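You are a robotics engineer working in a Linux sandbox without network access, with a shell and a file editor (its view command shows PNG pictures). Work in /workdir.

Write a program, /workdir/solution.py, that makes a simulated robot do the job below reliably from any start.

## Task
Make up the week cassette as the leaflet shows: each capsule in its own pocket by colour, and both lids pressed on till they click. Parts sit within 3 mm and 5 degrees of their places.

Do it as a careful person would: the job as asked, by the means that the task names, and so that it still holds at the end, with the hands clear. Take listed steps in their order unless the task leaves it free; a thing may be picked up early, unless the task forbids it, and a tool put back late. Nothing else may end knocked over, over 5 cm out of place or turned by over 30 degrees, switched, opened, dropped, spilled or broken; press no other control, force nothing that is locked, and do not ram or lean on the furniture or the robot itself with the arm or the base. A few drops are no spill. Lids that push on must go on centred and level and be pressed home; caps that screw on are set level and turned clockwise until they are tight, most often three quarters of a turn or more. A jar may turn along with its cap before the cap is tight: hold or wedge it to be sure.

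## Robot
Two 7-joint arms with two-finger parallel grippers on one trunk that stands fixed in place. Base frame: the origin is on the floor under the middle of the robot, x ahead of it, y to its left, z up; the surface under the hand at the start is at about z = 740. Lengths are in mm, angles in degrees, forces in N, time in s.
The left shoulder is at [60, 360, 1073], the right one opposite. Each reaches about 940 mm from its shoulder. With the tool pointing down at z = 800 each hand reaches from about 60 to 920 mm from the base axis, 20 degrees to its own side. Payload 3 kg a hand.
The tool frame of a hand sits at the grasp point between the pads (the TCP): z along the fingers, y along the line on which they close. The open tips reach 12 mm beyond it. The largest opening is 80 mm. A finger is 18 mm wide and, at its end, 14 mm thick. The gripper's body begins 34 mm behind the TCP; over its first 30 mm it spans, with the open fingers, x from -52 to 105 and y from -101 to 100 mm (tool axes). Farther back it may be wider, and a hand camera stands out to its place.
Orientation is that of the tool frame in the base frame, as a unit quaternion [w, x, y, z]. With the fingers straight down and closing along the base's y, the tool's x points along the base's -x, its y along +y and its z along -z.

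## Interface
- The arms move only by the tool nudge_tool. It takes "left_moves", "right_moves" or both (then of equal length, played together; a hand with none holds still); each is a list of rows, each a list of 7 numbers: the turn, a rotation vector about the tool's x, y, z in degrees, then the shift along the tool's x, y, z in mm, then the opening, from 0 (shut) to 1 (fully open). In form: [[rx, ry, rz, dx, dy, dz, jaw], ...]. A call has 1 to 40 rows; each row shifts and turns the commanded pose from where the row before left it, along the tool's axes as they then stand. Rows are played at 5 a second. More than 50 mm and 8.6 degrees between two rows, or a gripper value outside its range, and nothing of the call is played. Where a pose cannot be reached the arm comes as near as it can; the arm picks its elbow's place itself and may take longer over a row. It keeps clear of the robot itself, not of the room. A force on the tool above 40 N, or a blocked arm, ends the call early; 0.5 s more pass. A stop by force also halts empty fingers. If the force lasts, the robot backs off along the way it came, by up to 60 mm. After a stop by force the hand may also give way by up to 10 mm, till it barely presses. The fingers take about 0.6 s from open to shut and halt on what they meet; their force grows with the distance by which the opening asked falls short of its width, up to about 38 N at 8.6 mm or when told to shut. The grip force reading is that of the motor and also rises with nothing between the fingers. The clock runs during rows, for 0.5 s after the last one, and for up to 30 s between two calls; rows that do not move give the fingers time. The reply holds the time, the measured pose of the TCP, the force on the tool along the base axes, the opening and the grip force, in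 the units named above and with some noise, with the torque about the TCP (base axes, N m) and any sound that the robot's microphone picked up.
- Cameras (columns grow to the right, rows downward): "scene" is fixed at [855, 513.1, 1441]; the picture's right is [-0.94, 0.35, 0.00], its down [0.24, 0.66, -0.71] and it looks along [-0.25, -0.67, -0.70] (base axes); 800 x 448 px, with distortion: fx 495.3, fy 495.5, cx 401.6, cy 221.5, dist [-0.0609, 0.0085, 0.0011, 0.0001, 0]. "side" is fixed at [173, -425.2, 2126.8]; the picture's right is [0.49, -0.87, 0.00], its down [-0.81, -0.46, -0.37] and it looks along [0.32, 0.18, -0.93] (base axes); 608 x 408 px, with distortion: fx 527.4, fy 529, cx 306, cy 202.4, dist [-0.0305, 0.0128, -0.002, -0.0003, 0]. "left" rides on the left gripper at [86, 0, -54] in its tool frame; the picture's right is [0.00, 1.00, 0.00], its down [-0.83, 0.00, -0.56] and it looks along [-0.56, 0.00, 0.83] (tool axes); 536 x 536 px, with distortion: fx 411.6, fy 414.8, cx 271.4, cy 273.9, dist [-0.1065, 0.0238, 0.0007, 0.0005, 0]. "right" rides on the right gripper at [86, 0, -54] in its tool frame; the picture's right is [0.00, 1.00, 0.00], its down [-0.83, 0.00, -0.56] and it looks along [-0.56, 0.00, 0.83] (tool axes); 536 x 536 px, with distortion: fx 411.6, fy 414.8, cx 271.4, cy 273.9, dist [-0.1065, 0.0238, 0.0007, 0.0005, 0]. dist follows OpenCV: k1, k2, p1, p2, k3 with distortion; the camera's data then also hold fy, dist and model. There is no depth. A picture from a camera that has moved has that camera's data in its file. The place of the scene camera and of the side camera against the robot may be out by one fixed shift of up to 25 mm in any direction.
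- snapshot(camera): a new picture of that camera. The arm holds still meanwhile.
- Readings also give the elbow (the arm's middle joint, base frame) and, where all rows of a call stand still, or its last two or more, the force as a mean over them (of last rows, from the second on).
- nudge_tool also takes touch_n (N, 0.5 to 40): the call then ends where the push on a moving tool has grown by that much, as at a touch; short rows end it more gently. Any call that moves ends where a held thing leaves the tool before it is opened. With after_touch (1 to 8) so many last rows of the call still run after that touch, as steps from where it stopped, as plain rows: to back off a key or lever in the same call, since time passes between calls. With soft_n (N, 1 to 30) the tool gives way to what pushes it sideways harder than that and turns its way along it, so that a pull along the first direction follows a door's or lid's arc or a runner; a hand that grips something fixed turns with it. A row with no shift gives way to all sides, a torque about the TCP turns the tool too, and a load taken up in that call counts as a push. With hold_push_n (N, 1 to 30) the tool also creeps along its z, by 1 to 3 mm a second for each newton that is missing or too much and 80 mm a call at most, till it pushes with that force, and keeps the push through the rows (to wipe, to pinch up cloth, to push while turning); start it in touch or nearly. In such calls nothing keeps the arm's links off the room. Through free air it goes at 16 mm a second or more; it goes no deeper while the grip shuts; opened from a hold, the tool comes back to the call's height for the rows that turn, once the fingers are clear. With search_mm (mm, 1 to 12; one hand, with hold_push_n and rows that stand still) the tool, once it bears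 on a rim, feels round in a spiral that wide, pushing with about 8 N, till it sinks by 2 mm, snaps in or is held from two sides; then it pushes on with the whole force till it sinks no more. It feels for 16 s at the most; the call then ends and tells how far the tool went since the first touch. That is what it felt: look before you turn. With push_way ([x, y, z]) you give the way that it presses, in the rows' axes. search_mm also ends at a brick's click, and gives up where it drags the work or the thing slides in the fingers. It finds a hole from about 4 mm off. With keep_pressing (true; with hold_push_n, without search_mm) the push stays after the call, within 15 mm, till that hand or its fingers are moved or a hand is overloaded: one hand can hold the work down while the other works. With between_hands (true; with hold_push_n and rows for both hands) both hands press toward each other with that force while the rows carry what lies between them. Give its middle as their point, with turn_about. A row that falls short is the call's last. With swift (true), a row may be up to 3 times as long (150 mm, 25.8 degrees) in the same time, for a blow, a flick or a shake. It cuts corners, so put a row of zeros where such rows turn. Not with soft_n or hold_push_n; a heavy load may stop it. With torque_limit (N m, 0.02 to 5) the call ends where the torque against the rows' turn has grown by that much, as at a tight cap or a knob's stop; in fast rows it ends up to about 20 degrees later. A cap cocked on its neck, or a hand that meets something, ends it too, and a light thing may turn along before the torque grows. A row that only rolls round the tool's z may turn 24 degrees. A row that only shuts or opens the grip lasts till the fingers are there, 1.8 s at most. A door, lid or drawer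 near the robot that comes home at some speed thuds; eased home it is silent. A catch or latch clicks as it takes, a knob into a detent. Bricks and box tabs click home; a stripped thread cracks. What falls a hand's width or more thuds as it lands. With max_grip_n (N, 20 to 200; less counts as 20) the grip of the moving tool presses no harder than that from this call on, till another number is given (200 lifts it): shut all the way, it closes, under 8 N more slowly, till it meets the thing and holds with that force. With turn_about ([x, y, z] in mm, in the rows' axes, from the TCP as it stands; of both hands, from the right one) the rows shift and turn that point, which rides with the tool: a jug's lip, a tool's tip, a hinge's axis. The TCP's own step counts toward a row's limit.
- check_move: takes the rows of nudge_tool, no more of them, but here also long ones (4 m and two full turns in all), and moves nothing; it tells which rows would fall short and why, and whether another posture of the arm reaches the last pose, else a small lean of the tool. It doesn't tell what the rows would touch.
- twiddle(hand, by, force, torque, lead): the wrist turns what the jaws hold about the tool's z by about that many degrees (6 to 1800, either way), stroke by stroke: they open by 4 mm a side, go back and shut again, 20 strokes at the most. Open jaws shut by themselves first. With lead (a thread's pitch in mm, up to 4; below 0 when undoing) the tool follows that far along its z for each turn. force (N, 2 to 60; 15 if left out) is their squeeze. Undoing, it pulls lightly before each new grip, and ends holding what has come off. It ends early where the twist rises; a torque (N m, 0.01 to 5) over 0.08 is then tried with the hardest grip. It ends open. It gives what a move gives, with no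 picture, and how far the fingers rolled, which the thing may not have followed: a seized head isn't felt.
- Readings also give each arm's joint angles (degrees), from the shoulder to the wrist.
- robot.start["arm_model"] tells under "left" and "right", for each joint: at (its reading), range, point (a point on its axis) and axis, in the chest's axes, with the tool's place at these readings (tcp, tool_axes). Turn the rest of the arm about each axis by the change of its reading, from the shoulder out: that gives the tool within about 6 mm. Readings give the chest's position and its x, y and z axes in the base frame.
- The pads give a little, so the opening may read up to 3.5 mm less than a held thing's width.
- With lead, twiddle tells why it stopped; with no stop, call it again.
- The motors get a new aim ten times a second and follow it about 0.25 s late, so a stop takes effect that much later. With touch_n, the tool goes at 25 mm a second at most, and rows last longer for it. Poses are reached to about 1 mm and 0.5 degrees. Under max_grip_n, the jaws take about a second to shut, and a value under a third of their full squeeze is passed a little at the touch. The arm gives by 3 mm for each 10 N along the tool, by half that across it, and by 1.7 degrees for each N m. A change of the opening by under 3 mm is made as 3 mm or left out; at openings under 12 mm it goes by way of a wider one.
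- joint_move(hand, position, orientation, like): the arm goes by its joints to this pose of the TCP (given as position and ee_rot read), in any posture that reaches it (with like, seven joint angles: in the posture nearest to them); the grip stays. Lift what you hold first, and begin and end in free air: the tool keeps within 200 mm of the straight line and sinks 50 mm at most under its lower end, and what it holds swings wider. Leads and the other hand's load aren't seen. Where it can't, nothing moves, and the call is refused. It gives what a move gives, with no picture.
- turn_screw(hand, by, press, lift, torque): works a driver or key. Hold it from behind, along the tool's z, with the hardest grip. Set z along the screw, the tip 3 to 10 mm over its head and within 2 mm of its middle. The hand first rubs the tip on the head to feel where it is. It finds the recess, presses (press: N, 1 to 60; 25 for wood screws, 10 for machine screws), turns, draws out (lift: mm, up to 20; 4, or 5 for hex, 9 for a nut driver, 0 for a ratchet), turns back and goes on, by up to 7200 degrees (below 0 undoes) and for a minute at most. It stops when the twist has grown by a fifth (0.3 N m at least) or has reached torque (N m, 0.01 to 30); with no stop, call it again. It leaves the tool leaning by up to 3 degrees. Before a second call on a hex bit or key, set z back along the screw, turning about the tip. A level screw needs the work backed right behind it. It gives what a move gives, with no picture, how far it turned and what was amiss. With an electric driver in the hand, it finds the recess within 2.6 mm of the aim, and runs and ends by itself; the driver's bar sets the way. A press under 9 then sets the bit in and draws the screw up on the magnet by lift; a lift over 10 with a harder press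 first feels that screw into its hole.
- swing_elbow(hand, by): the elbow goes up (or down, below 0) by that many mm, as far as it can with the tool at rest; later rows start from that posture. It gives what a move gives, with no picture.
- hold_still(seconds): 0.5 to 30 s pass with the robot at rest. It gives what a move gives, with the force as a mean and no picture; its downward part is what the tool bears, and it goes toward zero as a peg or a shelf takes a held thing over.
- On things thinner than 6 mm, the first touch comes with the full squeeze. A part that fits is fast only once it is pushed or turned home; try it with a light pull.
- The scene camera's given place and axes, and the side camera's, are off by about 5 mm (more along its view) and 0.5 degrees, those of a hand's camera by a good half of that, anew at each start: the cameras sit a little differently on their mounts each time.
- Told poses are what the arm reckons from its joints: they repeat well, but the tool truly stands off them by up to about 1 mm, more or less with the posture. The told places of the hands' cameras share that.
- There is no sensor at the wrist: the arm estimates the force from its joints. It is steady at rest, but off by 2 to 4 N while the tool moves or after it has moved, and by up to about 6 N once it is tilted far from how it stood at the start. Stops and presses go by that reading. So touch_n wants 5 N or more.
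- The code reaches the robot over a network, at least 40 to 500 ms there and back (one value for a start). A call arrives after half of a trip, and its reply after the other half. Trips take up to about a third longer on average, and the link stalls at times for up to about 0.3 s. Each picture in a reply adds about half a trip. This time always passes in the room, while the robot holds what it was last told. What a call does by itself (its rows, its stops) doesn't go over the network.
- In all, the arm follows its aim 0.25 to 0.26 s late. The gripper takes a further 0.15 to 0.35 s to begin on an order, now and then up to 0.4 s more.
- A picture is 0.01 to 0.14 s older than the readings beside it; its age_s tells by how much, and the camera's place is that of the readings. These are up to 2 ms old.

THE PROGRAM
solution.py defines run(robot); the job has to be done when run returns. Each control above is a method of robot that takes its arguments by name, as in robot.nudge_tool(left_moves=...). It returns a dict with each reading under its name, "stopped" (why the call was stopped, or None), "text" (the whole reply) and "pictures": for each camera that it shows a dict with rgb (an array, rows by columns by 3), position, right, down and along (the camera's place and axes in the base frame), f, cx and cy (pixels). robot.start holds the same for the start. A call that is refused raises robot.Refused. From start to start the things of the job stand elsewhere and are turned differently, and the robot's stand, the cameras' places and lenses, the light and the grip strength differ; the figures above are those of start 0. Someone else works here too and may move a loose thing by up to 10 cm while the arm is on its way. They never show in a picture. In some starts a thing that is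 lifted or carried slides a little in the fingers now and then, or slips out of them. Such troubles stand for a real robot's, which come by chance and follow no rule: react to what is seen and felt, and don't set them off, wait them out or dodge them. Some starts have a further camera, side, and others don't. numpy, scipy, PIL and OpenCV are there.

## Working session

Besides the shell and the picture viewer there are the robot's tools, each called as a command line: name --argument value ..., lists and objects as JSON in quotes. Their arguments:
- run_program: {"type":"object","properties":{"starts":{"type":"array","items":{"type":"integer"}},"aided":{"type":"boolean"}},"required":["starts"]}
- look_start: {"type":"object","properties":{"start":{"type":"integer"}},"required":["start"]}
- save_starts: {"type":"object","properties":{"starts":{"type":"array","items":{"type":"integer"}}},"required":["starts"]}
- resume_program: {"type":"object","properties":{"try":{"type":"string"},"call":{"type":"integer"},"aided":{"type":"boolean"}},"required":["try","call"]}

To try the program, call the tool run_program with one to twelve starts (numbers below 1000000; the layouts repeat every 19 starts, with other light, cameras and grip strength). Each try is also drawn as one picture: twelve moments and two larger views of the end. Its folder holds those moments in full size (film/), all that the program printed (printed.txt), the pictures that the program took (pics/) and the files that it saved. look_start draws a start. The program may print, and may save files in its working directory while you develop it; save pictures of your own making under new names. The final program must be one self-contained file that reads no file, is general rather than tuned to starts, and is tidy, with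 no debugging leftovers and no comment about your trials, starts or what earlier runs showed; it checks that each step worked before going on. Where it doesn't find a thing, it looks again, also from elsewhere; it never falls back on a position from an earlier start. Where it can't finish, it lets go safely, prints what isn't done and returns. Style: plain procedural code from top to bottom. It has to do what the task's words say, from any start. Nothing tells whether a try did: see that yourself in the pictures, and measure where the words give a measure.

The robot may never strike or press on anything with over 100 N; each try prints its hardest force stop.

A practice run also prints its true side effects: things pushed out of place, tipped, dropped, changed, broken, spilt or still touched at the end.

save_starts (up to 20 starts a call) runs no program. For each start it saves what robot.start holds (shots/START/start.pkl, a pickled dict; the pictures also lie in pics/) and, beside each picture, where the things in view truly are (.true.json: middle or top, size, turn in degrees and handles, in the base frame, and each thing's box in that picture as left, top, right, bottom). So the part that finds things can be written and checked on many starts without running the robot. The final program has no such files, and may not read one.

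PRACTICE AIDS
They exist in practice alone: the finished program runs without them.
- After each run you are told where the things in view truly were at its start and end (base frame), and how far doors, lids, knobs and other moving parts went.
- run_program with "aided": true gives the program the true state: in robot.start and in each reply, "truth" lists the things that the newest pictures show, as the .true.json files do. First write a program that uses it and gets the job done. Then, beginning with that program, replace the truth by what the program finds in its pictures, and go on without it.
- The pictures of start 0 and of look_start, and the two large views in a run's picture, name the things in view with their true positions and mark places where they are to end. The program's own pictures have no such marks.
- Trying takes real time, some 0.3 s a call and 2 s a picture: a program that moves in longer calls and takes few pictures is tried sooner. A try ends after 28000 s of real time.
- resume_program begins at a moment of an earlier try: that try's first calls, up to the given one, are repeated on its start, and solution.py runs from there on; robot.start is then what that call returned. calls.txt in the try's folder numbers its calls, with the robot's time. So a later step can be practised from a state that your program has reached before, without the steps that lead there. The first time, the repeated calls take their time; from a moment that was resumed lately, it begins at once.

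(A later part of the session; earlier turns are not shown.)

```bash
cd /workdir; cat src/i_caps.py; cat tmp/build.py tmp/ed.py tmp/lib.py tmp/dev.py
```

```text
# ---------------------------------------------------------------- capsules

def capsule_distance(frame, points):
    """How far points lie from a capsule's skin, seen from above."""
    return box_distance(frame, (CAPSULE_CORE, 0), points) - CAPSULE_RADIUS


def ground_height(work, points, skip, margin=1.4):
    """The height of the highest thing at or right beside each point; the capsule skip is left out."""
    height = np.full(points.shape[:-1], TABLE)
    if work["mat"] is not None:
        distance = box_distance(work["mat"], np.subtract(MAT, 10), points) - 10
        height[distance < margin] = TABLE + RIM_HEIGHT
        height[distance < -RIM_WIDTH - margin] = TABLE + MAT_FLOOR
    boxes = footprints(work) + [(work["cassette"] @ seat_of(name), STRIP) for name in work["seated"]]
    boxes += [(raised(lid, HANDLE_HEIGHT), HANDLE) for lid in work["lids"]]
    for frame, half in boxes:
        height = np.maximum(height, np.where(box_distance(frame, half, points) < margin, frame[2, 3], 0))
    low, high = points.reshape(-1, 3).min(axis=0) - 20, points.reshape(-1, 3).max(axis=0) + 20
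    for other in work["capsules"]:
        if other is not skip and np.all((low < other["pose"][:3, 3])[:2] & (other["pose"][:3, 3] < high)[:2]):
            near = capsule_distance(other["pose"], points) < margin + 1
            height = np.maximum(height, np.where(near, other["pose"][2, 3] + CAPSULE_RADIUS, 0))
    return height


def finger_soles(shut, opening):
    """Points of the fingers' ends on their way between two openings, in the frame of the hand."""
    reach = np.linspace(shut / 2, opening / 2 + FINGER_THICKNESS, 9)
    return grid(np.linspace(-0.5, 0.5, 5) * FINGER_WIDTH, np.concatenate([reach, -reach]), -FINGER_TIP)


def plan_grasp(work, hand, capsule, near_yaw=None):
    """The best way to take a capsule past the rim and its neighbours: by its sides and deep, where there is room.

    Returns its cost, the hand's pose, the opening and how far the tips reach under the capsule's middle.
    """
    centre, options = capsule["pose"][:3, 3], []
    misses = [yaw_of(miss) for other, miss in work["misses"] if other == hand and np.linalg.norm(miss[:2, 3] - centre[:2]) < 12]
    for turn in range(-75, 105, 15):
        extent = 2 * (CAPSULE_RADIUS + CAPSULE_CORE * abs(np.sin(np.radians(turn))))
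        for yaw in yaw_of(capsule["pose"]) + turn + np.array([0, 180]):
            if near_yaw is not None and abs(wrap(yaw - near_yaw)) > 20:
                continue
            base_cost = TURN_COSTS[abs(turn) // 15] + sum(2 + 3 * (abs(wrap(miss - yaw, 180)) < 35) for miss in misses)
            for lean in leanings(work, hand, capsule["pose"]):
                frame = pose(centre, yaw, lean) @ pose((0, 0, FINGER_TIP))
                cost = base_cost + strain(work, hand, raised(frame, -3))
                for play_room in (4.5, 2.5) if cost < np.inf else ():
                    shifts = grid((0, 3, -3, 6, -6), (0, play_room - 2, 2 - play_room), 0)
                    opening = extent + 2 * play_room
                    soles = carry(frame, finger_soles(extent, opening) + shifts[:, None])
                    options.append((cost + (4.5 - play_room) / 2, frame, opening, shifts, soles))
    if not options:
        return np.inf, None, 0, 0
    soles = np.array([option[4] for option in options])
    clearance = 0.6 - 0.4 * min(len(misses), 2)
    depths = np.minimum((soles[..., 2] - ground_height(work, soles, capsule)).min(axis=2) - clearance, 3.8)
    costs = np.array([cost + shifts[:, 0] ** 2 / 12 + np.abs(shifts[:, 1]) / 3 for cost, _, _, shifts, _ in options])
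    costs += np.minimum(2.5 * (3.8 - depths) ** 2, 10 - depths) + 20 * np.minimum(depths, 0) ** 2
    best, place = np.unravel_index(np.argmin(costs), costs.shape)
    _, frame, opening, shifts, _ = options[best]
    depth = depths[best, place]
    return costs[best, place], frame @ pose(shifts[place] - depth * UP), opening, depth


def plan_release(work, hand, held, place, yaws):
    """The cost and the pose of a hand that holds the capsule over a place, along one of the yaws, tips just clear."""
    options = []
    for yaw in yaws:
        for lean in leanings(work, hand, place):
            frame = pose((0, 0, 0), yaw - yaw_of(held), lean)
            lowest = carry(frame, finger_soles(0, 34))[:, 2].min()
            frame[:3, 3] = place[:3, 3] - carry(frame, held[:3, 3]) * (1, 1, 0) - lowest * UP
            options.append((strain(work, hand, frame), frame))
    return min(options, key=lambda option: option[0])


def pocket_pose(work, name, index):
    return work["cassette"] @ seat_of(name) @ pose((POCKETS[index], 0, 0), 90)


def plan_filling(work, hand, held, name, index):
    pocket = raised(pocket_pose(work, name, index), 1.5)
    return plan_release(work, hand, held, pocket, yaw_of(pocket) + np.array([0, 180]))


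def forget(work, capsule):
    work["capsules"] = [other for other in work["capsules"] if other is not capsule]


def close_in_on(work, hand, capsule):
    """Bring the hand over a capsule, looking twice on the way.  Returns the capsule as seen from there, or None."""
    work["opening"][hand] = 40
    if not travel(work, hand, raised(plan_grasp(work, hand, capsule)[1], 70)):
        return None
    first = look(work, hand)
    note_capsules(work, [without_sheet(work, first)])
    alike = [other for other in work["capsules"] if other["colour"] == capsule["colour"]
             and np.linalg.norm(other["pose"][:2, 3] - capsule["pose"][:2, 3]) < 12]
    if not alike:
        LOG('capsule not there', PS(capsule["pose"]))  #DBG
        return None
    capsule = alike[0]
    _, grasp, work["opening"][hand], _ = plan_grasp(work, hand, capsule)
    if grasp is None or not move(work, hand, raised(grasp, 70), raised(grasp, 24)):
        return None
    second = look(work, hand)
    frame, share, _ = fit_outline([first, second], capsule_outline, capsule["pose"], (3, 3, 1, 0.01, 3, 8), (3, 1.5, 1))
    LOG('capsule', hand, capsule["colour"], PS(frame), round(share, 2), TRUE(work, 'capsule', frame))  #DBG
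    if share < 0.7:
        forget(work, capsule)
        return None
    if abs(frame[2, 3] - capsule["pose"][2, 3]) < 1.8:
        frame = pose((*frame[:2, 3], capsule["pose"][2, 3]), yaw_of(frame))
        frame, _, _ = fit_outline([second], capsule_outline, frame, (3, 3, 0.01, 0.01, 0.01, 8), (2, 1.5, 1))
    capsule["pose"] = frame
    return capsule


def pick_capsule(work, hand, capsule):
    """Take up the capsule under the hand.  Returns its pose in the hand, or None."""
    _, grasp, opening, depth = plan_grasp(work, hand, capsule, yaw_of(hand_pose(work, hand)))
    if grasp is None:
        return None
    LOG('  grasp', PS(inverse(capsule["pose"]) @ grasp), 'open', round(opening, 1), 'depth', round(depth, 1))  #DBG
    work["opening"][hand] = opening
    if not move(work, hand, raised(grasp, 13)) or not settle(work, hand, raised(grasp, 13), 0.7):
        return None
    touched = lower(work, hand, hand_pose(work, hand)[2, 3] - grasp[2, 3], 5)
    if not touched and 0.4 < hand_pose(work, hand)[2, 3] - grasp[2, 3] < 1.6:
        lower(work, hand, hand_pose(work, hand)[2, 3] - grasp[2, 3], 5)
    held = inverse(hand_pose(work, hand)) @ capsule["pose"]
    LOG('  held', PS(held), end=' ')  #DBG
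    if hand_pose(work, hand)[2, 3] > grasp[2, 3] + 1.5:
        LOG('STOPPED HIGH')  #DBG
        return None
    set_fingers(work, hand, 0)
    LOG(grip_width(work, hand))  #DBG
    if not (holds_capsule(work, hand) and rise(work, hand, max(TABLE + 55, grasp[2, 3] + 20)) and holds_capsule(work, hand)):
        set_fingers(work, hand, opening)
        return None
    forget(work, capsule)
    yaw = 0.0 if grip_width(work, hand) < 13 else wrap(yaw_of(held), 180)
    return pose((held[0, 3], 0, held[2, 3]), yaw, lean_of(held))


def holds_capsule(work, hand):
    return work["opening"][hand] == 0 and 6.5 < grip_width(work, hand) < 27


def let_go(work, hand):
    set_fingers(work, hand, grip_width(work, hand) + 9)


def lay_down(work, hand, held, colour):
    """Lay the held capsule on a free place that both arms reach with ease.  Tells whether it got there."""
    spots = grid(np.arange(430, 700, 10), np.arange(-120, 200, 10), 0)
    around = ground_height(work, spots[:, None] + grid(*[np.arange(-32, 33, 4)] * 2, 0), None, 3.0)
    reach = np.max([np.linalg.norm((spots - shoulder)[:, :2], axis=1) for shoulder in work["shoulder"].values()], axis=0)
    costs = np.linalg.norm((spots - hand_pose(work, hand)[:3, 3])[:, :2], axis=1) + 10 * np.maximum(reach - 735, 0)
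    best = np.argmin(costs + 1e4 * (np.ptp(around, axis=1) > 0) + 1e4 * (around[:, 0] > TABLE + MAT_FLOOR))
    place = pose(spots[best] + around[best, 0] * UP)
    _, goal = plan_release(work, hand, held, place, np.arange(-20, 21, 10))
    goal = raised(goal, max(0.9, place[2, 3] + CAPSULE_RADIUS + 0.2 - (goal @ held)[2, 3]))
    move(work, hand, *way_round(work, hand, raised(goal, TABLE + 55 - goal[2, 3])), raised(goal, 13))
    arrived = holds_capsule(work, hand)
    if arrived:
        lower(work, hand, hand_pose(work, hand)[2, 3] - goal[2, 3], 5)
        frame = hand_pose(work, hand) @ held
        work["capsules"].append({"pose": pose((*frame[:2, 3], place[2, 3] + CAPSULE_RADIUS), yaw_of(frame)),
                                 "colour": colour})
    let_go(work, hand)
    rise(work, hand, TABLE + 70)
    return arrived


def way_round(work, hand, goal):
    """The shortest way to a pose that keeps a capsule from passing over the cassette, as far as that can be done."""
    x, y, z = carry(inverse(work["cassette"]), goal[:3, 3])
    end, side = np.add(CASSETTE, 16) * (1, np.sign(y))
    detours = [[], [(x, side)]]
    for sign in (1, -1):
        detours += [[(sign * end, side)], [(sign * end, side), (x, side)], [(sign * end, -side), (sign * end, side)],
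                    [(sign * end, -side), (sign * end, side), (x, side)]]
    options = []
    for detour in detours:
        way = [shifted(goal, carry(work["cassette"], (*point, z)) - goal[:3, 3]) for point in detour] + [goal]
        corners = np.array([frame[:3, 3] for frame in [hand_pose(work, hand)] + way])
        points = np.linspace(corners[:-1], corners[1:], 50)
        risk = 1 + 15 * (box_distance(work["cassette"], CASSETTE, points) < 10)
        length = np.sum(risk.mean(axis=0) * np.linalg.norm(np.diff(corners, axis=0), axis=1))
        options.append((length + 40 * sum(strain(work, hand, frame) for frame in way[:-1]), way))
    return min(options, key=lambda option: option[0])[1]


def drop_in(work, hand, held, name, index):
    """Carry the held capsule to its pocket and let it go there."""
    for attempt in range(3):
        cost, goal = plan_filling(work, hand, held, name, index)
        if cost == np.inf or not move(work, hand, *way_round(work, hand, raised(goal, 22))) or not holds_capsule(work, hand):
            return
        view = look(work, hand)
        if not track_cassette(work, [hiding(view, carry(view["hand"] @ held, grid((-16, 16), (-6, 6), (-6, 6))))]):
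            return
        frame, share, _ = fit_outline([from_hand(dict(view, free=view["whole"]))], capsule_outline, held,
                                      (3, 0.3, 0.7, 0.01, 3, 3), (3.5, 2, 1))
        LOG('  in hand', PS(frame), round(share, 2))  #DBG
        if share < 0.7 or np.linalg.norm(lean_of(frame)) > 20:
            return
        held = frame
        cost, goal = plan_filling(work, hand, held, name, index)
        if cost == np.inf or not move(work, hand, raised(goal, 7)):
            return
        if settle(work, hand, raised(goal, 7), 0.9) and holds_capsule(work, hand):
            lower(work, hand, hand_pose(work, hand)[2, 3] - goal[2, 3], 4)
            let_go(work, hand)
            return


def view_pocket(work, hand, name, index):
    """A close view of a pocket, with the cassette's place brought up to date; None if the cassette is not found."""
    for attempt in range(3):
        pocket = pocket_pose(work, name, index)
        stands = [pocket @ pose(yaw=yaw) @ pose((ahead, 0, height), 0, (0, tip))
                  for ahead, height, tip in ((35, 40, 0), (15, 55, 0), (0, 76, 0), (-15, 55, -15)) for yaw in (0, 180)]
        travel(work, hand, min(stands, key=lambda stand: strain(work, hand, stand) + stand[2, 3] / 15))
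        view = look(work, hand)
        if track_cassette(work, [view]):
            return view
        if not find_cassette_again(work, hand):
            break
    return None


def pocket_content(work, view, name, index):
    """The colour of the capsule that lies in a pocket, "empty", or None where that is not clear."""
    pocket = pocket_pose(work, name, index)
    inside = colour_at([view], carry(pocket, grid(np.arange(-6, 7, 2), (-2, -1, 0, 1, 2), CAPSULE_SEAT + 2)))
    ground = colour_at([view], carry(pocket, grid(np.arange(-10, 11, 4), (-11, 11), 0)))
    if inside is None or ground is None:
        return None
    LOG('  pocket', name, index, np.log(inside / inside[1]), capsule_colour(inside, ground), REL(work, pocket))  #DBG
    return "empty" if hue_of(inside) == name else capsule_colour(inside, ground)


def lies_well(work, view, name, index):
    """Whether the capsule in a pocket lies straight, with its far end on the floor and not up on the rim."""
    pocket = pocket_pose(work, name, index)
    far = -np.sign(carry(inverse(pocket), view["camera"][:3, 3])[0])
    end = colour_at([view], carry(pocket, grid(far * np.arange(7, 10), (-1.5, 0, 1.5), CAPSULE_SEAT)))
    rim = [colour_at([view], carry(pocket, grid(far * 16, y + np.arange(-1, 1.1, 0.5), 0))) for y in range(-6, 7, 3)]
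    if end is not None and hue_of(end) == name or any(colour is not None and hue_of(colour) != name for colour in rim):
        LOG('  skew NOT FLAT', REL(work, pocket))  #DBG
        return False
    frame, _, _ = fit_outline([view], capsule_outline, raised(pocket, CAPSULE_SEAT), (2, 1, 0.1, 0.01, 0.01, 0.01), (3, 1.5, 1))
    LOG('  skew', capsule_skew(view, frame), PS(inverse(pocket) @ frame), REL(work, pocket))  #DBG
    return abs(capsule_skew(view, frame)) < 3


def plan_stroke(work, hand, name, index):
    """A pose in which an edge of the shut fingers lies along a pocket's capsule, and the way across it from there."""
    options = []
    for yaw in (0, 180):
        pocket = pocket_pose(work, name, index) @ pose(yaw=yaw)
        for side in (1, -1):
            frame = pocket @ pose((0, 6.5 * side, -3), 0, (-20 * side, 0)) @ pose((0, -FINGER_THICKNESS * side, FINGER_TIP))
            options.append((strain(work, hand, frame), frame, -side * pocket[:3, 1]))
    return min(options, key=lambda option: option[0])


def straighten(work, name, index):
    """Roll a capsule that lies askew against its pocket's side till it lies straight."""
    hand = min(SIDES, key=lambda hand: plan_stroke(work, hand, name, index)[0] + 2 * (hand != work["busy"]))
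    for stroke in range(6):
        view = view_pocket(work, hand, name, index)
        cost, frame, across = plan_stroke(work, hand, name, index)
        if view is None or cost == np.inf or lies_well(work, view, name, index):
            return
        set_fingers(work, hand, 0)
        if travel(work, hand, raised(frame, 12)) and settle(work, hand, raised(frame, 12), 0.5):
            lower(work, hand, 13.5, 10, 14)
            LOG('  stroke', hand, PS(inverse(frame) @ hand_pose(work, hand)), round(hand_pose(work, hand)[2, 3] - frame[2, 3], 1), work["reading"][hand + "_force"], end=' ')  #DBG
            axes = (hand_pose(work, hand) @ TOOL_AXES)[:3, :3].T
            play(work, hand, [[0, 0, 0, *(axes @ step)] for step in [-UP] + [across] * 6])
            LOG('->', round(hand_pose(work, hand)[2, 3] - frame[2, 3], 1), work["reading"][hand + "_force"])  #DBG
        rise(work, hand, TABLE + 70)
        work["opening"][hand] = 18


def choose_capsule(work, name, index):
    """The hand and the capsule to go on with, and whether that hand also reaches the pocket."""
    filling = {hand: plan_filling(work, hand, pose((0, 0, -9)), name, index)[0] for hand in SIDES}
    options = []
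    for capsule in work["capsules"]:
        if capsule["colour"] == work["plan"][name][index]:
            for hand in SIDES:
                direct = filling[hand] <= max(5, min(filling.values()))
                cost = plan_grasp(work, hand, capsule)[0] + (filling[hand] if direct else 12) + 2 * (hand != work["busy"])
                cost += max(0, box_distance(work["mat"], MAT, capsule["pose"][:3, 3]) - 150) / 5
                if cost < np.inf:
                    options.append((cost, hand, capsule, direct))
    return min(options, key=lambda option: option[0])[1:] if options else None


def bring_capsule(work, name, index):
    """Take a capsule of the pocket's colour there, or to a place from which that is easier.  False after a mishap."""
    choice = choose_capsule(work, name, index)
    if choice is None:
        return False
    hand, capsule, direct = choice
    place = capsule["pose"][:3, 3]
    capsule = close_in_on(work, hand, capsule)
    held = None if capsule is None else pick_capsule(work, hand, capsule)
    if held is None:
        work["misses"].append((hand, pose(place, yaw_of(hand_pose(work, hand)))))
        return False
    if not direct or FINGER_TIP + held[2, 3] < 2 or grip_width(work, hand) > 13:
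        return lay_down(work, hand, held, capsule["colour"])
    drop_in(work, hand, held, name, index)
    if holds_capsule(work, hand):
        lay_down(work, hand, held, capsule["colour"])
        return False
    view = view_pocket(work, hand, name, index)
    content = None if view is None else pocket_content(work, view, name, index)
    if content in ("empty", None):
        return False
    work["filled"][name, index] = content
    if not lies_well(work, view, name, index):
        straighten(work, name, index)
    return True


def fill_pocket(work, name, index):
    """Go on till a capsule lies in the pocket; after each mishap the whole table is looked over anew."""
    mishaps = 0
    for attempt in range(20):
        if (name, index) in work["filled"] or mishaps > 7:
            break
        if not bring_capsule(work, name, index):
            LOG('MISHAP')  #DBG
            mishaps += 1
            take_stock(work, mishaps)
            check_pockets(work)


def check_pockets(work):
    """Look into all pockets and note what lies in them."""
    hand = min(SIDES, key=lambda hand: plan_filling(work, hand, pose((0, 0, -9)), "morning", 3)[0])
    work["opening"][hand] = 80
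    for name in ROWS:
        for middle, indices in ((1, (0, 1, 2)), (4, (3, 4, 5, 6))):
            view = view_pocket(work, hand, name, middle)
            for index in indices if view is not None else ():
                content = pocket_content(work, view, name, index)
                if content == "empty":
                    work["filled"].pop((name, index), None)
                elif content:
                    work["filled"][name, index] = content
import sys,glob
debug='debug' in sys.argv
out=[a for a in sys.argv[1:] if a.endswith('.py')]
txt=''.join(open(f).read() for f in sorted(glob.glob('/workdir/src/*.py')))
if not debug: txt=''.join(l for l in txt.splitlines(True) if not l.rstrip().endswith('#DBG'))
for a in sys.argv[1:]:
    if a.startswith('slips='): txt+='SLIPS.update(dict(%s))\n'%a[6:]
while '\n\n\n\n' in txt: txt=txt.replace('\n\n\n\n','\n\n\n')
open(out[0] if out else '/workdir/solution.py','w').write(txt.rstrip()+'\n')
def sub(f,a,b,cnt=1):
    f='/workdir/src/'+f+'.py'; s=open(f).read(); assert s.count(a)>=1,(f,a); open(f,'w').write(s.replace(a,b,cnt))
def cut(f,start,end,new):
    f='/workdir/src/'+f+'.py'; s=open(f).read(); i=s.index(start); j=s.index(end,i) if end else len(s); open(f,'w').write(s[:i]+new+s[j:])
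import glob,pickle,json,os,sys,time
for _f in sorted(glob.glob('/workdir/src/*.py')): exec(compile(open(_f).read(),_f,'exec'))
np.set_printoptions(suppress=True,precision=2,linewidth=170)
def save(n,im): cv2.imwrite(n,np.ascontiguousarray(im[:,:,::-1]))
def told_tool(r,h):
    q=r[h+'_ee_rot']; T=pose(r[h+'_position']); T[:3,:3]=Rotation.from_quat([*q[1:],q[0]]).as_matrix(); return T@TOOL_AXES
def loadlog(n):
    return pickle.load(open(f'/workdir/runs/00{5 if n<10 else 6}_start{n}/log.pkl','rb'))
RUNS=[n for n in range(19) if n!=14]
def meanpose(Ts):
    T=pose(np.mean([t[:3,3] for t in Ts],0)); T[:3,:3]=Rotation.from_matrix([t[:3,:3] for t in Ts]).mean().as_matrix(); return T
def loadpic(f):
    p=json.load(open(f[:-4]+'.json')); p={k:(np.array(v) if isinstance(v,list) else v) for k,v in p.items()}; p['rgb']=cv2.imread(f)[:,:,::-1].copy(); return p
def overlay(view,items,sc=2,gamma=.7,mask=True):
    im=(255*(view["rgb"]/260.)**gamma).astype(np.uint8)
    if mask: im[view['free']==0,2]=200
    im=cv2.resize(im,None,fx=sc,fy=sc,interpolation=cv2.INTER_CUBIC)
    for P,col in items:
        for uv in project(view,P): cv2.circle(im,tuple(int(round(v*16)) for v in (uv+.5)*sc-.5),16,col,-1,cv2.LINE_AA,4)
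    return im[::-1,::-1]
def opts(view,outline,T): return carry(T,outline(carry(inverse(T),view['camera'][:3,3]))[:,:3])
SC=[]
def logviews(n,tags=('survey',)):
    G=loadlog(n); M=pickle.load(open('/workdir/tmp/mounts.pkl','rb')); V=[]
    gain={h:find_gain([e['pic'] for e in G['log'] if e['tag']=='survey' and e['hand']==h],M[n,h][1],80) for h in SIDES}
    for e in G['log']:
        if e['tag'] in tags:
            told,mount=M[n,e['hand']]; V.append(hiding_fingers(make_view(e['pic'],camera_pose(e['pic'])@inverse(told),mount,gain[e['hand']]),e['r'][e['hand']+'_width']))
    T={}
    for e in [G['start']]+G['log']:
        for t in e['truth']: T[t['name'],tuple(t['centre'])]=t
    return V,list(T.values())
def ps(T): return '(%.1f %.1f %.1f y%.1f l%.1f,%.1f)'%(*T[:3,3],yaw_of(T),*lean_of(T))
def mosaic(V,area,step,z):
    P=plane_points(area,step,z); out=np.zeros(P.shape,np.uint8); best=np.zeros(P.shape[:2])
    for v in V:
        px=project(v,P); w=sample(v['free'],px,cv2.INTER_NEAREST)/np.linalg.norm(P-v['camera'][:3,3],axis=2)
        m=w>best; out[m]=sample(v['rgb'],px)[m]; best=np.maximum(best,w)
    return out
def up(im): return np.ascontiguousarray(im.transpose(1,0,2)[::-1,::-1])
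def loadviews(run):
    out={}
    f=open(sorted(glob.glob(f'/workdir/runs/{run}*/views.pkl')+glob.glob(f'/workdir/runs/{run}/views.pkl'),key=len)[0],'rb')
    while True:
        try: e=pickle.load(f)
        except EOFError: break
        out[e['n']]=e
    if 'gain' not in out[1]['state']:
        g={}
        for h in SIDES:
            es=[e for e in out.values() if e['hand']==h][:3]
            if es: g[h]=find_gain([dict(e['pic'],rgb=cv2.imdecode(e['png'],cv2.IMREAD_COLOR)) for e in es],es[0]['state']['mount'][h],es[0]['width']) if es[0]['width']>70 else np.ones(3)
        for e in out.values(): e['state']['gain']=g
    return out
def mkview(e):
    pic=dict(e['pic'],rgb=cv2.imdecode(e['png'],cv2.IMREAD_COLOR))
    v=make_view(pic,e['H'],e['state']['mount'][e['hand']],e['state']['gain'][e['hand']])
    return dict(hiding_fingers(v,e['width']),whole=v['free'])
# usage: dev.py RUN VIEW driver.py  -> solution.py that resumes with the state of that view; prints the call number
import sys,base64,subprocess
exec(open('/workdir/tmp/lib.py').read())
run,n,drv=sys.argv[1],int(sys.argv[2]),sys.argv[3]
e=loadviews(run)[n]; st=dict(e['state'])
calls=[l.split()[0] for l in open(f'/workdir/runs/{run}/calls.txt') if 'snapshot' in l]
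def lit(o):
    if isinstance(o,np.ndarray): return 'np.array(%r)'%o.tolist()
    if isinstance(o,dict): return '{'+','.join(f'{k!r}:{lit(v)}' for k,v in o.items())+'}'
    if isinstance(o,(list,tuple)): return ('[%s]' if isinstance(o,list) else '(%s,)')%','.join(map(lit,o))
    return repr(o) if not isinstance(o,np.generic) else repr(o.item())
subprocess.run(['python3','/workdir/tmp/build.py','debug'])
open('/workdir/solution.py','a').write(f'''

def run(robot):
    work = dict(robot=robot, reading=robot.start, busy={e['hand']!r}, opening={{h: robot.start[h + '_width'] for h in SIDES}}, capsules=[], misses=[], doubts=[], closed=set(), heard='',
                shoulder={{h: np.array([60., 360. * SIDES[h], 1073.]) for h in SIDES}},
                plan={{'morning': 'green red green red green white white'.split(), 'evening': 'black white black red black green black'.split()}})
    work.update({lit(st)})
    HOOK(work)
    drive(work, {e['hand']!r})

'''+open(drv).read())
print('resume',run,'call',calls[n-1],'hand',e['hand'])
```

```bash
cd /workdir; cat tmp/m4.py; cat tmp/ev.py; ls -t tmp | head -20; grep -n -E "=== lids" -A60 runs/020_start8/log.txt | cut -c1-200 | head -120
```

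```text
exec(open('/workdir/tmp/lib.py').read())
D=pickle.load(open('/workdir/tmp/heldlid.pkl','rb'))
def heavy(k):
    def o(eye):
        e=lid_outline(eye); return np.repeat(e,np.where(e[:,4]!=0,k,1),axis=0)
    return o
for d in D:
    V=stark([from_hand(mkview(e)) for e in d['es']]); out=[]
    for k in (1,3):
        o=heavy(k); base=pose((1,0,-15)); t=time.time()
        F=[fit_outline(V,o,pose((x,0,z),0,(0,tip))@base,(2,.5,2,1,3,1),(3,1.5,1,.8)) for tip in (0,6,-6,12,-12) for x in (0,4,-4,8,-8) for z in (0,)]
        F.sort(key=lambda f:-f[1]); b=F[0]; r=[f for f in F if abs(f[0][0,3]-b[0][0,3])>2.5]
        out.append('%s %.2f next %.2f(%.0f)'%(ps(b[0]),b[1],r[0][1],r[0][0][0,3]))
    print(d['run'][2:],d['n'],np.round(d['held'][[0,2],3],1),d['low'].split()[2],*out,sep=' | ')
print(time.time()-t)
import sys,re,pickle,glob,numpy as np
PLAN={'morning':'moringa beetroot moringa beetroot moringa calcium calcium'.split(),'evening':'black calcium black beetroot black moringa black'.split()}
def w(a,p): return (a+p/2)%p-p/2
def judge(T):
    out=[]; c=[t for t in T if 'cassette' in t['name']][-1]; a=np.radians(c['yaw']); R=np.array([[np.cos(a),np.sin(a)],[-np.sin(a),np.cos(a)]])
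    loc=lambda t:R@(np.array(t['centre'][:2])-c['centre'][:2])
    worst=[0,0]; n=0
    for t in T:
        p=loc(t)
        if 'strip' in t['name']:
            d=p-(-4,30 if 'morning' in t['name'] else -30)
            if np.hypot(*d)>2.5 or abs(w(t['yaw']-c['yaw'],360))>2 or abs(t['centre'][2]-755)>.6: out.append('STRIP %s %s'%(t['name'],d))
        if 'capsule' in t['name']:
            row='morning' if p[1]>0 else 'evening'; i=int(round(p[0]/22))+3; d=p-(22*(i-3),30*np.sign(p[1])); s=w(t['yaw']-c['yaw']-90,180); n+=1
            if not 0<=i<7 or PLAN[row][i]!=t['name'].split()[0] or t['centre'][2]!=758 or np.hypot(*d)>3 or abs(s)>4: out.append('CAPSULE %s %s%d %s z%d skew %d'%(t['name'],row,i,d.round(1),t['centre'][2],s))
            worst=[max(worst[0],np.hypot(*d)),max(worst[1],abs(s))]
    return '%d capsules, worst %.1f mm %d deg '%(n,*worst)+' | '.join(out)
if __name__=='__main__':
  for d in sys.argv[1:]:
    f=open(d+'/views.pkl','rb'); E=[]
    while True:
        try: e=pickle.load(f); E.append(e['truth'])
        except EOFError: break
    T=[]
    for tr in E[:-3:-1]:
        for t in tr:
            if not any(u['name']==t['name'] and np.linalg.norm(np.subtract(u['centre'],t['centre']))<6 for u in T): T.append(t)
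    log=open(d+'/log.txt').read()
    print(d[5:],judge(T),'; mishaps',log.count('MISHAP'),'strokes',log.count('stroke'),'snaps',log.count('heard snap'),'real slips',log.count('left the tool')-0,'fake',log.count('FAKE'))
m4.py
heldlid.pkl
m3.py
m2.py
o.png
m1.py
show.py
ev.py
A.npy
k7.py
dev.py
drv_st.py
e5.py
k6.py
k5.py
k4.py
skew.pkl
k3.py
k2.py
k1.py
259:=== lids 922.8
260-   #132 part (694.6 -434.7 748.7 y77.2 l1.1,-1.0) 1.04 T[602 -246 755 y176 t0]
261-   #133 part (693.6 -435.4 751.2 y76.6 l0.1,0.2) 1.01 T[602 -246 755 y176 t0]
262-settle 0.33 0.51
263-grasp (-0.1 0.2 0.2 y-0.2 l-0.0,-0.5)
264-FAKE SLIP lid (693.3 -437.0 805.1 y76.4 l0.5,-0.1) 0.0
265-MISHAP
266-CONTORTED [31.3, 4.3, -49.8, 134.6, 4.8, 42.8, -21.9]
267-now [-15.8, 3.0, -2.7, 134.4, 0.6, 42.9, -19.0] None
268-   #134    #135    #136    #137    #138    #139    #140    #141    #142 lids 0.87(756.3 -487.2 751.5 y80.8 l-0.9,3.9) 0.83(693.4 -435.5 749.6 y76.2 l2.0,6.6)
269-parts (599.5 -215.7 754.2 y176.4 l-0.0,-0.0) mat (664.1 124.4 748.1 y-0.1 l0.0,0.0) (756.3 -487.2 751.5 y80.8 l-0.9,3.9) (693.4 -435.5 749.6 y76.2 l2.0,6.6)
270-capsules
271-   #143 part (757.6 -483.8 748.3 y81.9 l0.6,-1.0) 1.13 T[602 -246 755 y176 t0]
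272-   #144 part (755.7 -487.0 751.9 y81.5 l0.0,-0.1) 1.0 T[602 -246 755 y176 t0]
273-grasp (0.3 0.4 -0.3 y-0.2 l0.0,-0.0)
274-   #145 held (1.8 0.0 -14.6 y0.0 l0.0,0.0) 0.98 (1.5 -0.1 -15.0 y-0.1 l0.0,-0.0) 0.95
275-FAKE SLIP lid (541.3 -242.2 803.7 y-3.6 l-0.1,-0.2) 0.0
276-MISHAP
277-   #146    #147    #148    #149    #150    #151    #152    #153    #154 lids 0.90(609.5 -247.6 755.7 y176.4 l-4.4,0.3) 0.81(692.8 -435.1 754.2 y76.1 l3.2,11.4) 0.48(516.3 -444.5 777.8 y82.3 l6.2,0
278-parts (599.4 -215.5 754.1 y176.4 l-0.0,0.0) mat (662.8 124.0 748.3 y-0.1 l0.0,-0.0) (609.5 -247.6 755.7 y176.4 l-4.4,0.3) (692.8 -435.1 754.2 y76.1 l3.2,11.4)
279-capsules
280-   #155 part (605.1 -245.4 767.6 y-2.8 l0.6,6.0) 0.84 T[602 -245 755 y176 t0]
281-   #156 part (606.6 -244.6 765.3 y-3.3 l2.0,5.2) 0.79 T[602 -245 755 y176 t0]
282-grasp (1.0 0.2 1.6 y0.0 l0.1,-0.1)
283-   #157 held (1.2 0.0 -16.5 y0.0 l0.0,0.1) 0.64 (-1.8 0.1 -20.0 y-0.3 l-0.2,-7.4) 0.93
284-   #158 held (-1.8 0.1 -20.0 y-0.3 l-0.2,-7.4) 0.82 (-1.9 -0.0 -19.8 y-0.3 l-0.4,-6.7) 0.8
285-   #159 held (-1.8 0.1 -20.0 y-0.3 l-0.2,-7.4) 0.75 (0.2 0.5 -20.8 y0.4 l-0.1,-5.3) 0.86
286-cassette (599.8 -215.0 754.2 y176.2 l-0.3,-0.1) 0.88 0.61 T[600 -215 747 y177 t0]
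287-strip under lid (0.1 -0.4 0.1 y0.2 l0.0,0.0) 0.86
288-settle 0.76 0.24
289-lowered (0.4 0.6 -2.2 y-0.0 l-0.0,-0.4) [2.2, 0.5, 4.2] None
290-stopped right in row 9 (right hand): touch (603.5 -244.4 781.6 y-3.4 l0.4,6.8)
291-pressed 18 (1.9 0.7 -4.1 y-0.2 l-0.1,-0.6) [2.3, 0.6, 2.4]
292-stopped right in row 11 (right hand): touch (603.6 -244.3 781.6 y-3.6 l0.7,6.9)
293-pressed 28 (2.0 0.8 -4.1 y-0.3 l0.1,-0.5) [2.7, 0.3, 1.2]
294-stopped right in row 14 (right hand): touch (603.8 -244.8 781.6 y-3.7 l0.8,6.5)
295-pressed 37 (2.2 0.3 -4.0 y-0.4 l0.2,-0.8) [3.4, -0.1, 4.0]
296-   #160 held (-1.8 0.1 -20.0 y-0.3 l-0.2,-7.4) 0.76 (-2.6 -0.0 -21.2 y-0.2 l-0.5,-6.4) 0.77
297-   #161 held (-1.8 0.1 -20.0 y-0.3 l-0.2,-7.4) 0.77 (-0.5 0.2 -21.3 y0.4 l-0.2,-7.9) 0.79
298-cassette (600.2 -214.9 754.4 y176.4 l-0.5,-0.0) 0.87 0.61 T[600 -215 747 y177 t0]
299-strip under lid (0.0 -0.3 0.1 y0.1 l0.0,0.0) 0.9
300-settle 0.32 0.21
301-lowered (0.6 0.1 -2.9 y0.1 l0.2,-0.0) [1.5, 0.7, 1.4] None
302-stopped right in row 9 (right hand): touch (604.4 -244.8 781.6 y-3.2 l0.8,6.7)
303-pressed 18 (2.3 0.3 -4.3 y0.0 l0.2,-0.6) [0.7, 0.3, 1.2]
304-stopped right in row 12 (right hand): touch (604.0 -245.0 781.5 y-3.2 l0.8,6.6)
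305-pressed 28 (1.9 0.1 -4.4 y0.0 l0.2,-0.7) [-0.3, 1.3, 3.6]
306-stopped right in row 13 (right hand): the force on the tool passed its limit at 40 N (the readings are from after the stop); the commanded pose is now the measured one (605.7 -245.4 781.5 y-3.3 l0
307-pressed 37 (3.6 -0.2 -4.2 y-0.1 l0.1,-0.8) [-0.7, 0.6, 5.3]
308-   #162 held (-1.8 0.1 -20.0 y-0.3 l-0.2,-7.4) 0.78 (-2.2 -0.3 -21.3 y-0.7 l-0.4,-6.0) 0.8
309-   #163 held (-1.8 0.1 -20.0 y-0.3 l-0.2,-7.4) 0.84 (-0.1 -0.7 -19.4 y-0.5 l-0.4,-5.6) 0.89
310-cassette (600.7 -214.8 754.3 y176.5 l-0.5,-0.2) 0.88 0.61 T[600 -215 747 y177 t0]
311-strip under lid (-0.6 -0.3 0.1 y-0.0 l0.0,0.0) 0.89
312-settle 0.79 0.45
313-lowered (1.0 0.1 -2.8 y-0.1 l-0.1,0.4) [0.5, 1.2, 1.9] None
314-stopped right in row 9 (right hand): touch (605.0 -244.8 782.0 y-3.3 l0.8,7.2)
315-pressed 18 (1.7 0.2 -3.9 y-0.2 l0.2,-0.1) [-0.4, 0.4, 4.0]
316-stopped right in row 11 (right hand): touch (605.0 -244.5 781.8 y-3.3 l0.7,7.2)
317-pressed 28 (1.8 0.5 -4.1 y-0.2 l0.1,-0.1) [0.5, 0.0, 4.5]
318-stopped right in row 14 (right hand): the force on the tool passed its limit at 40 N (the readings are from after the stop); the commanded pose is now the measured one (607.0 -244.8 781.4 y-3.4 l0
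319-pressed 37 (3.8 0.3 -4.2 y-0.3 l0.1,-0.5) [-0.4, -0.1, 6.5]
```

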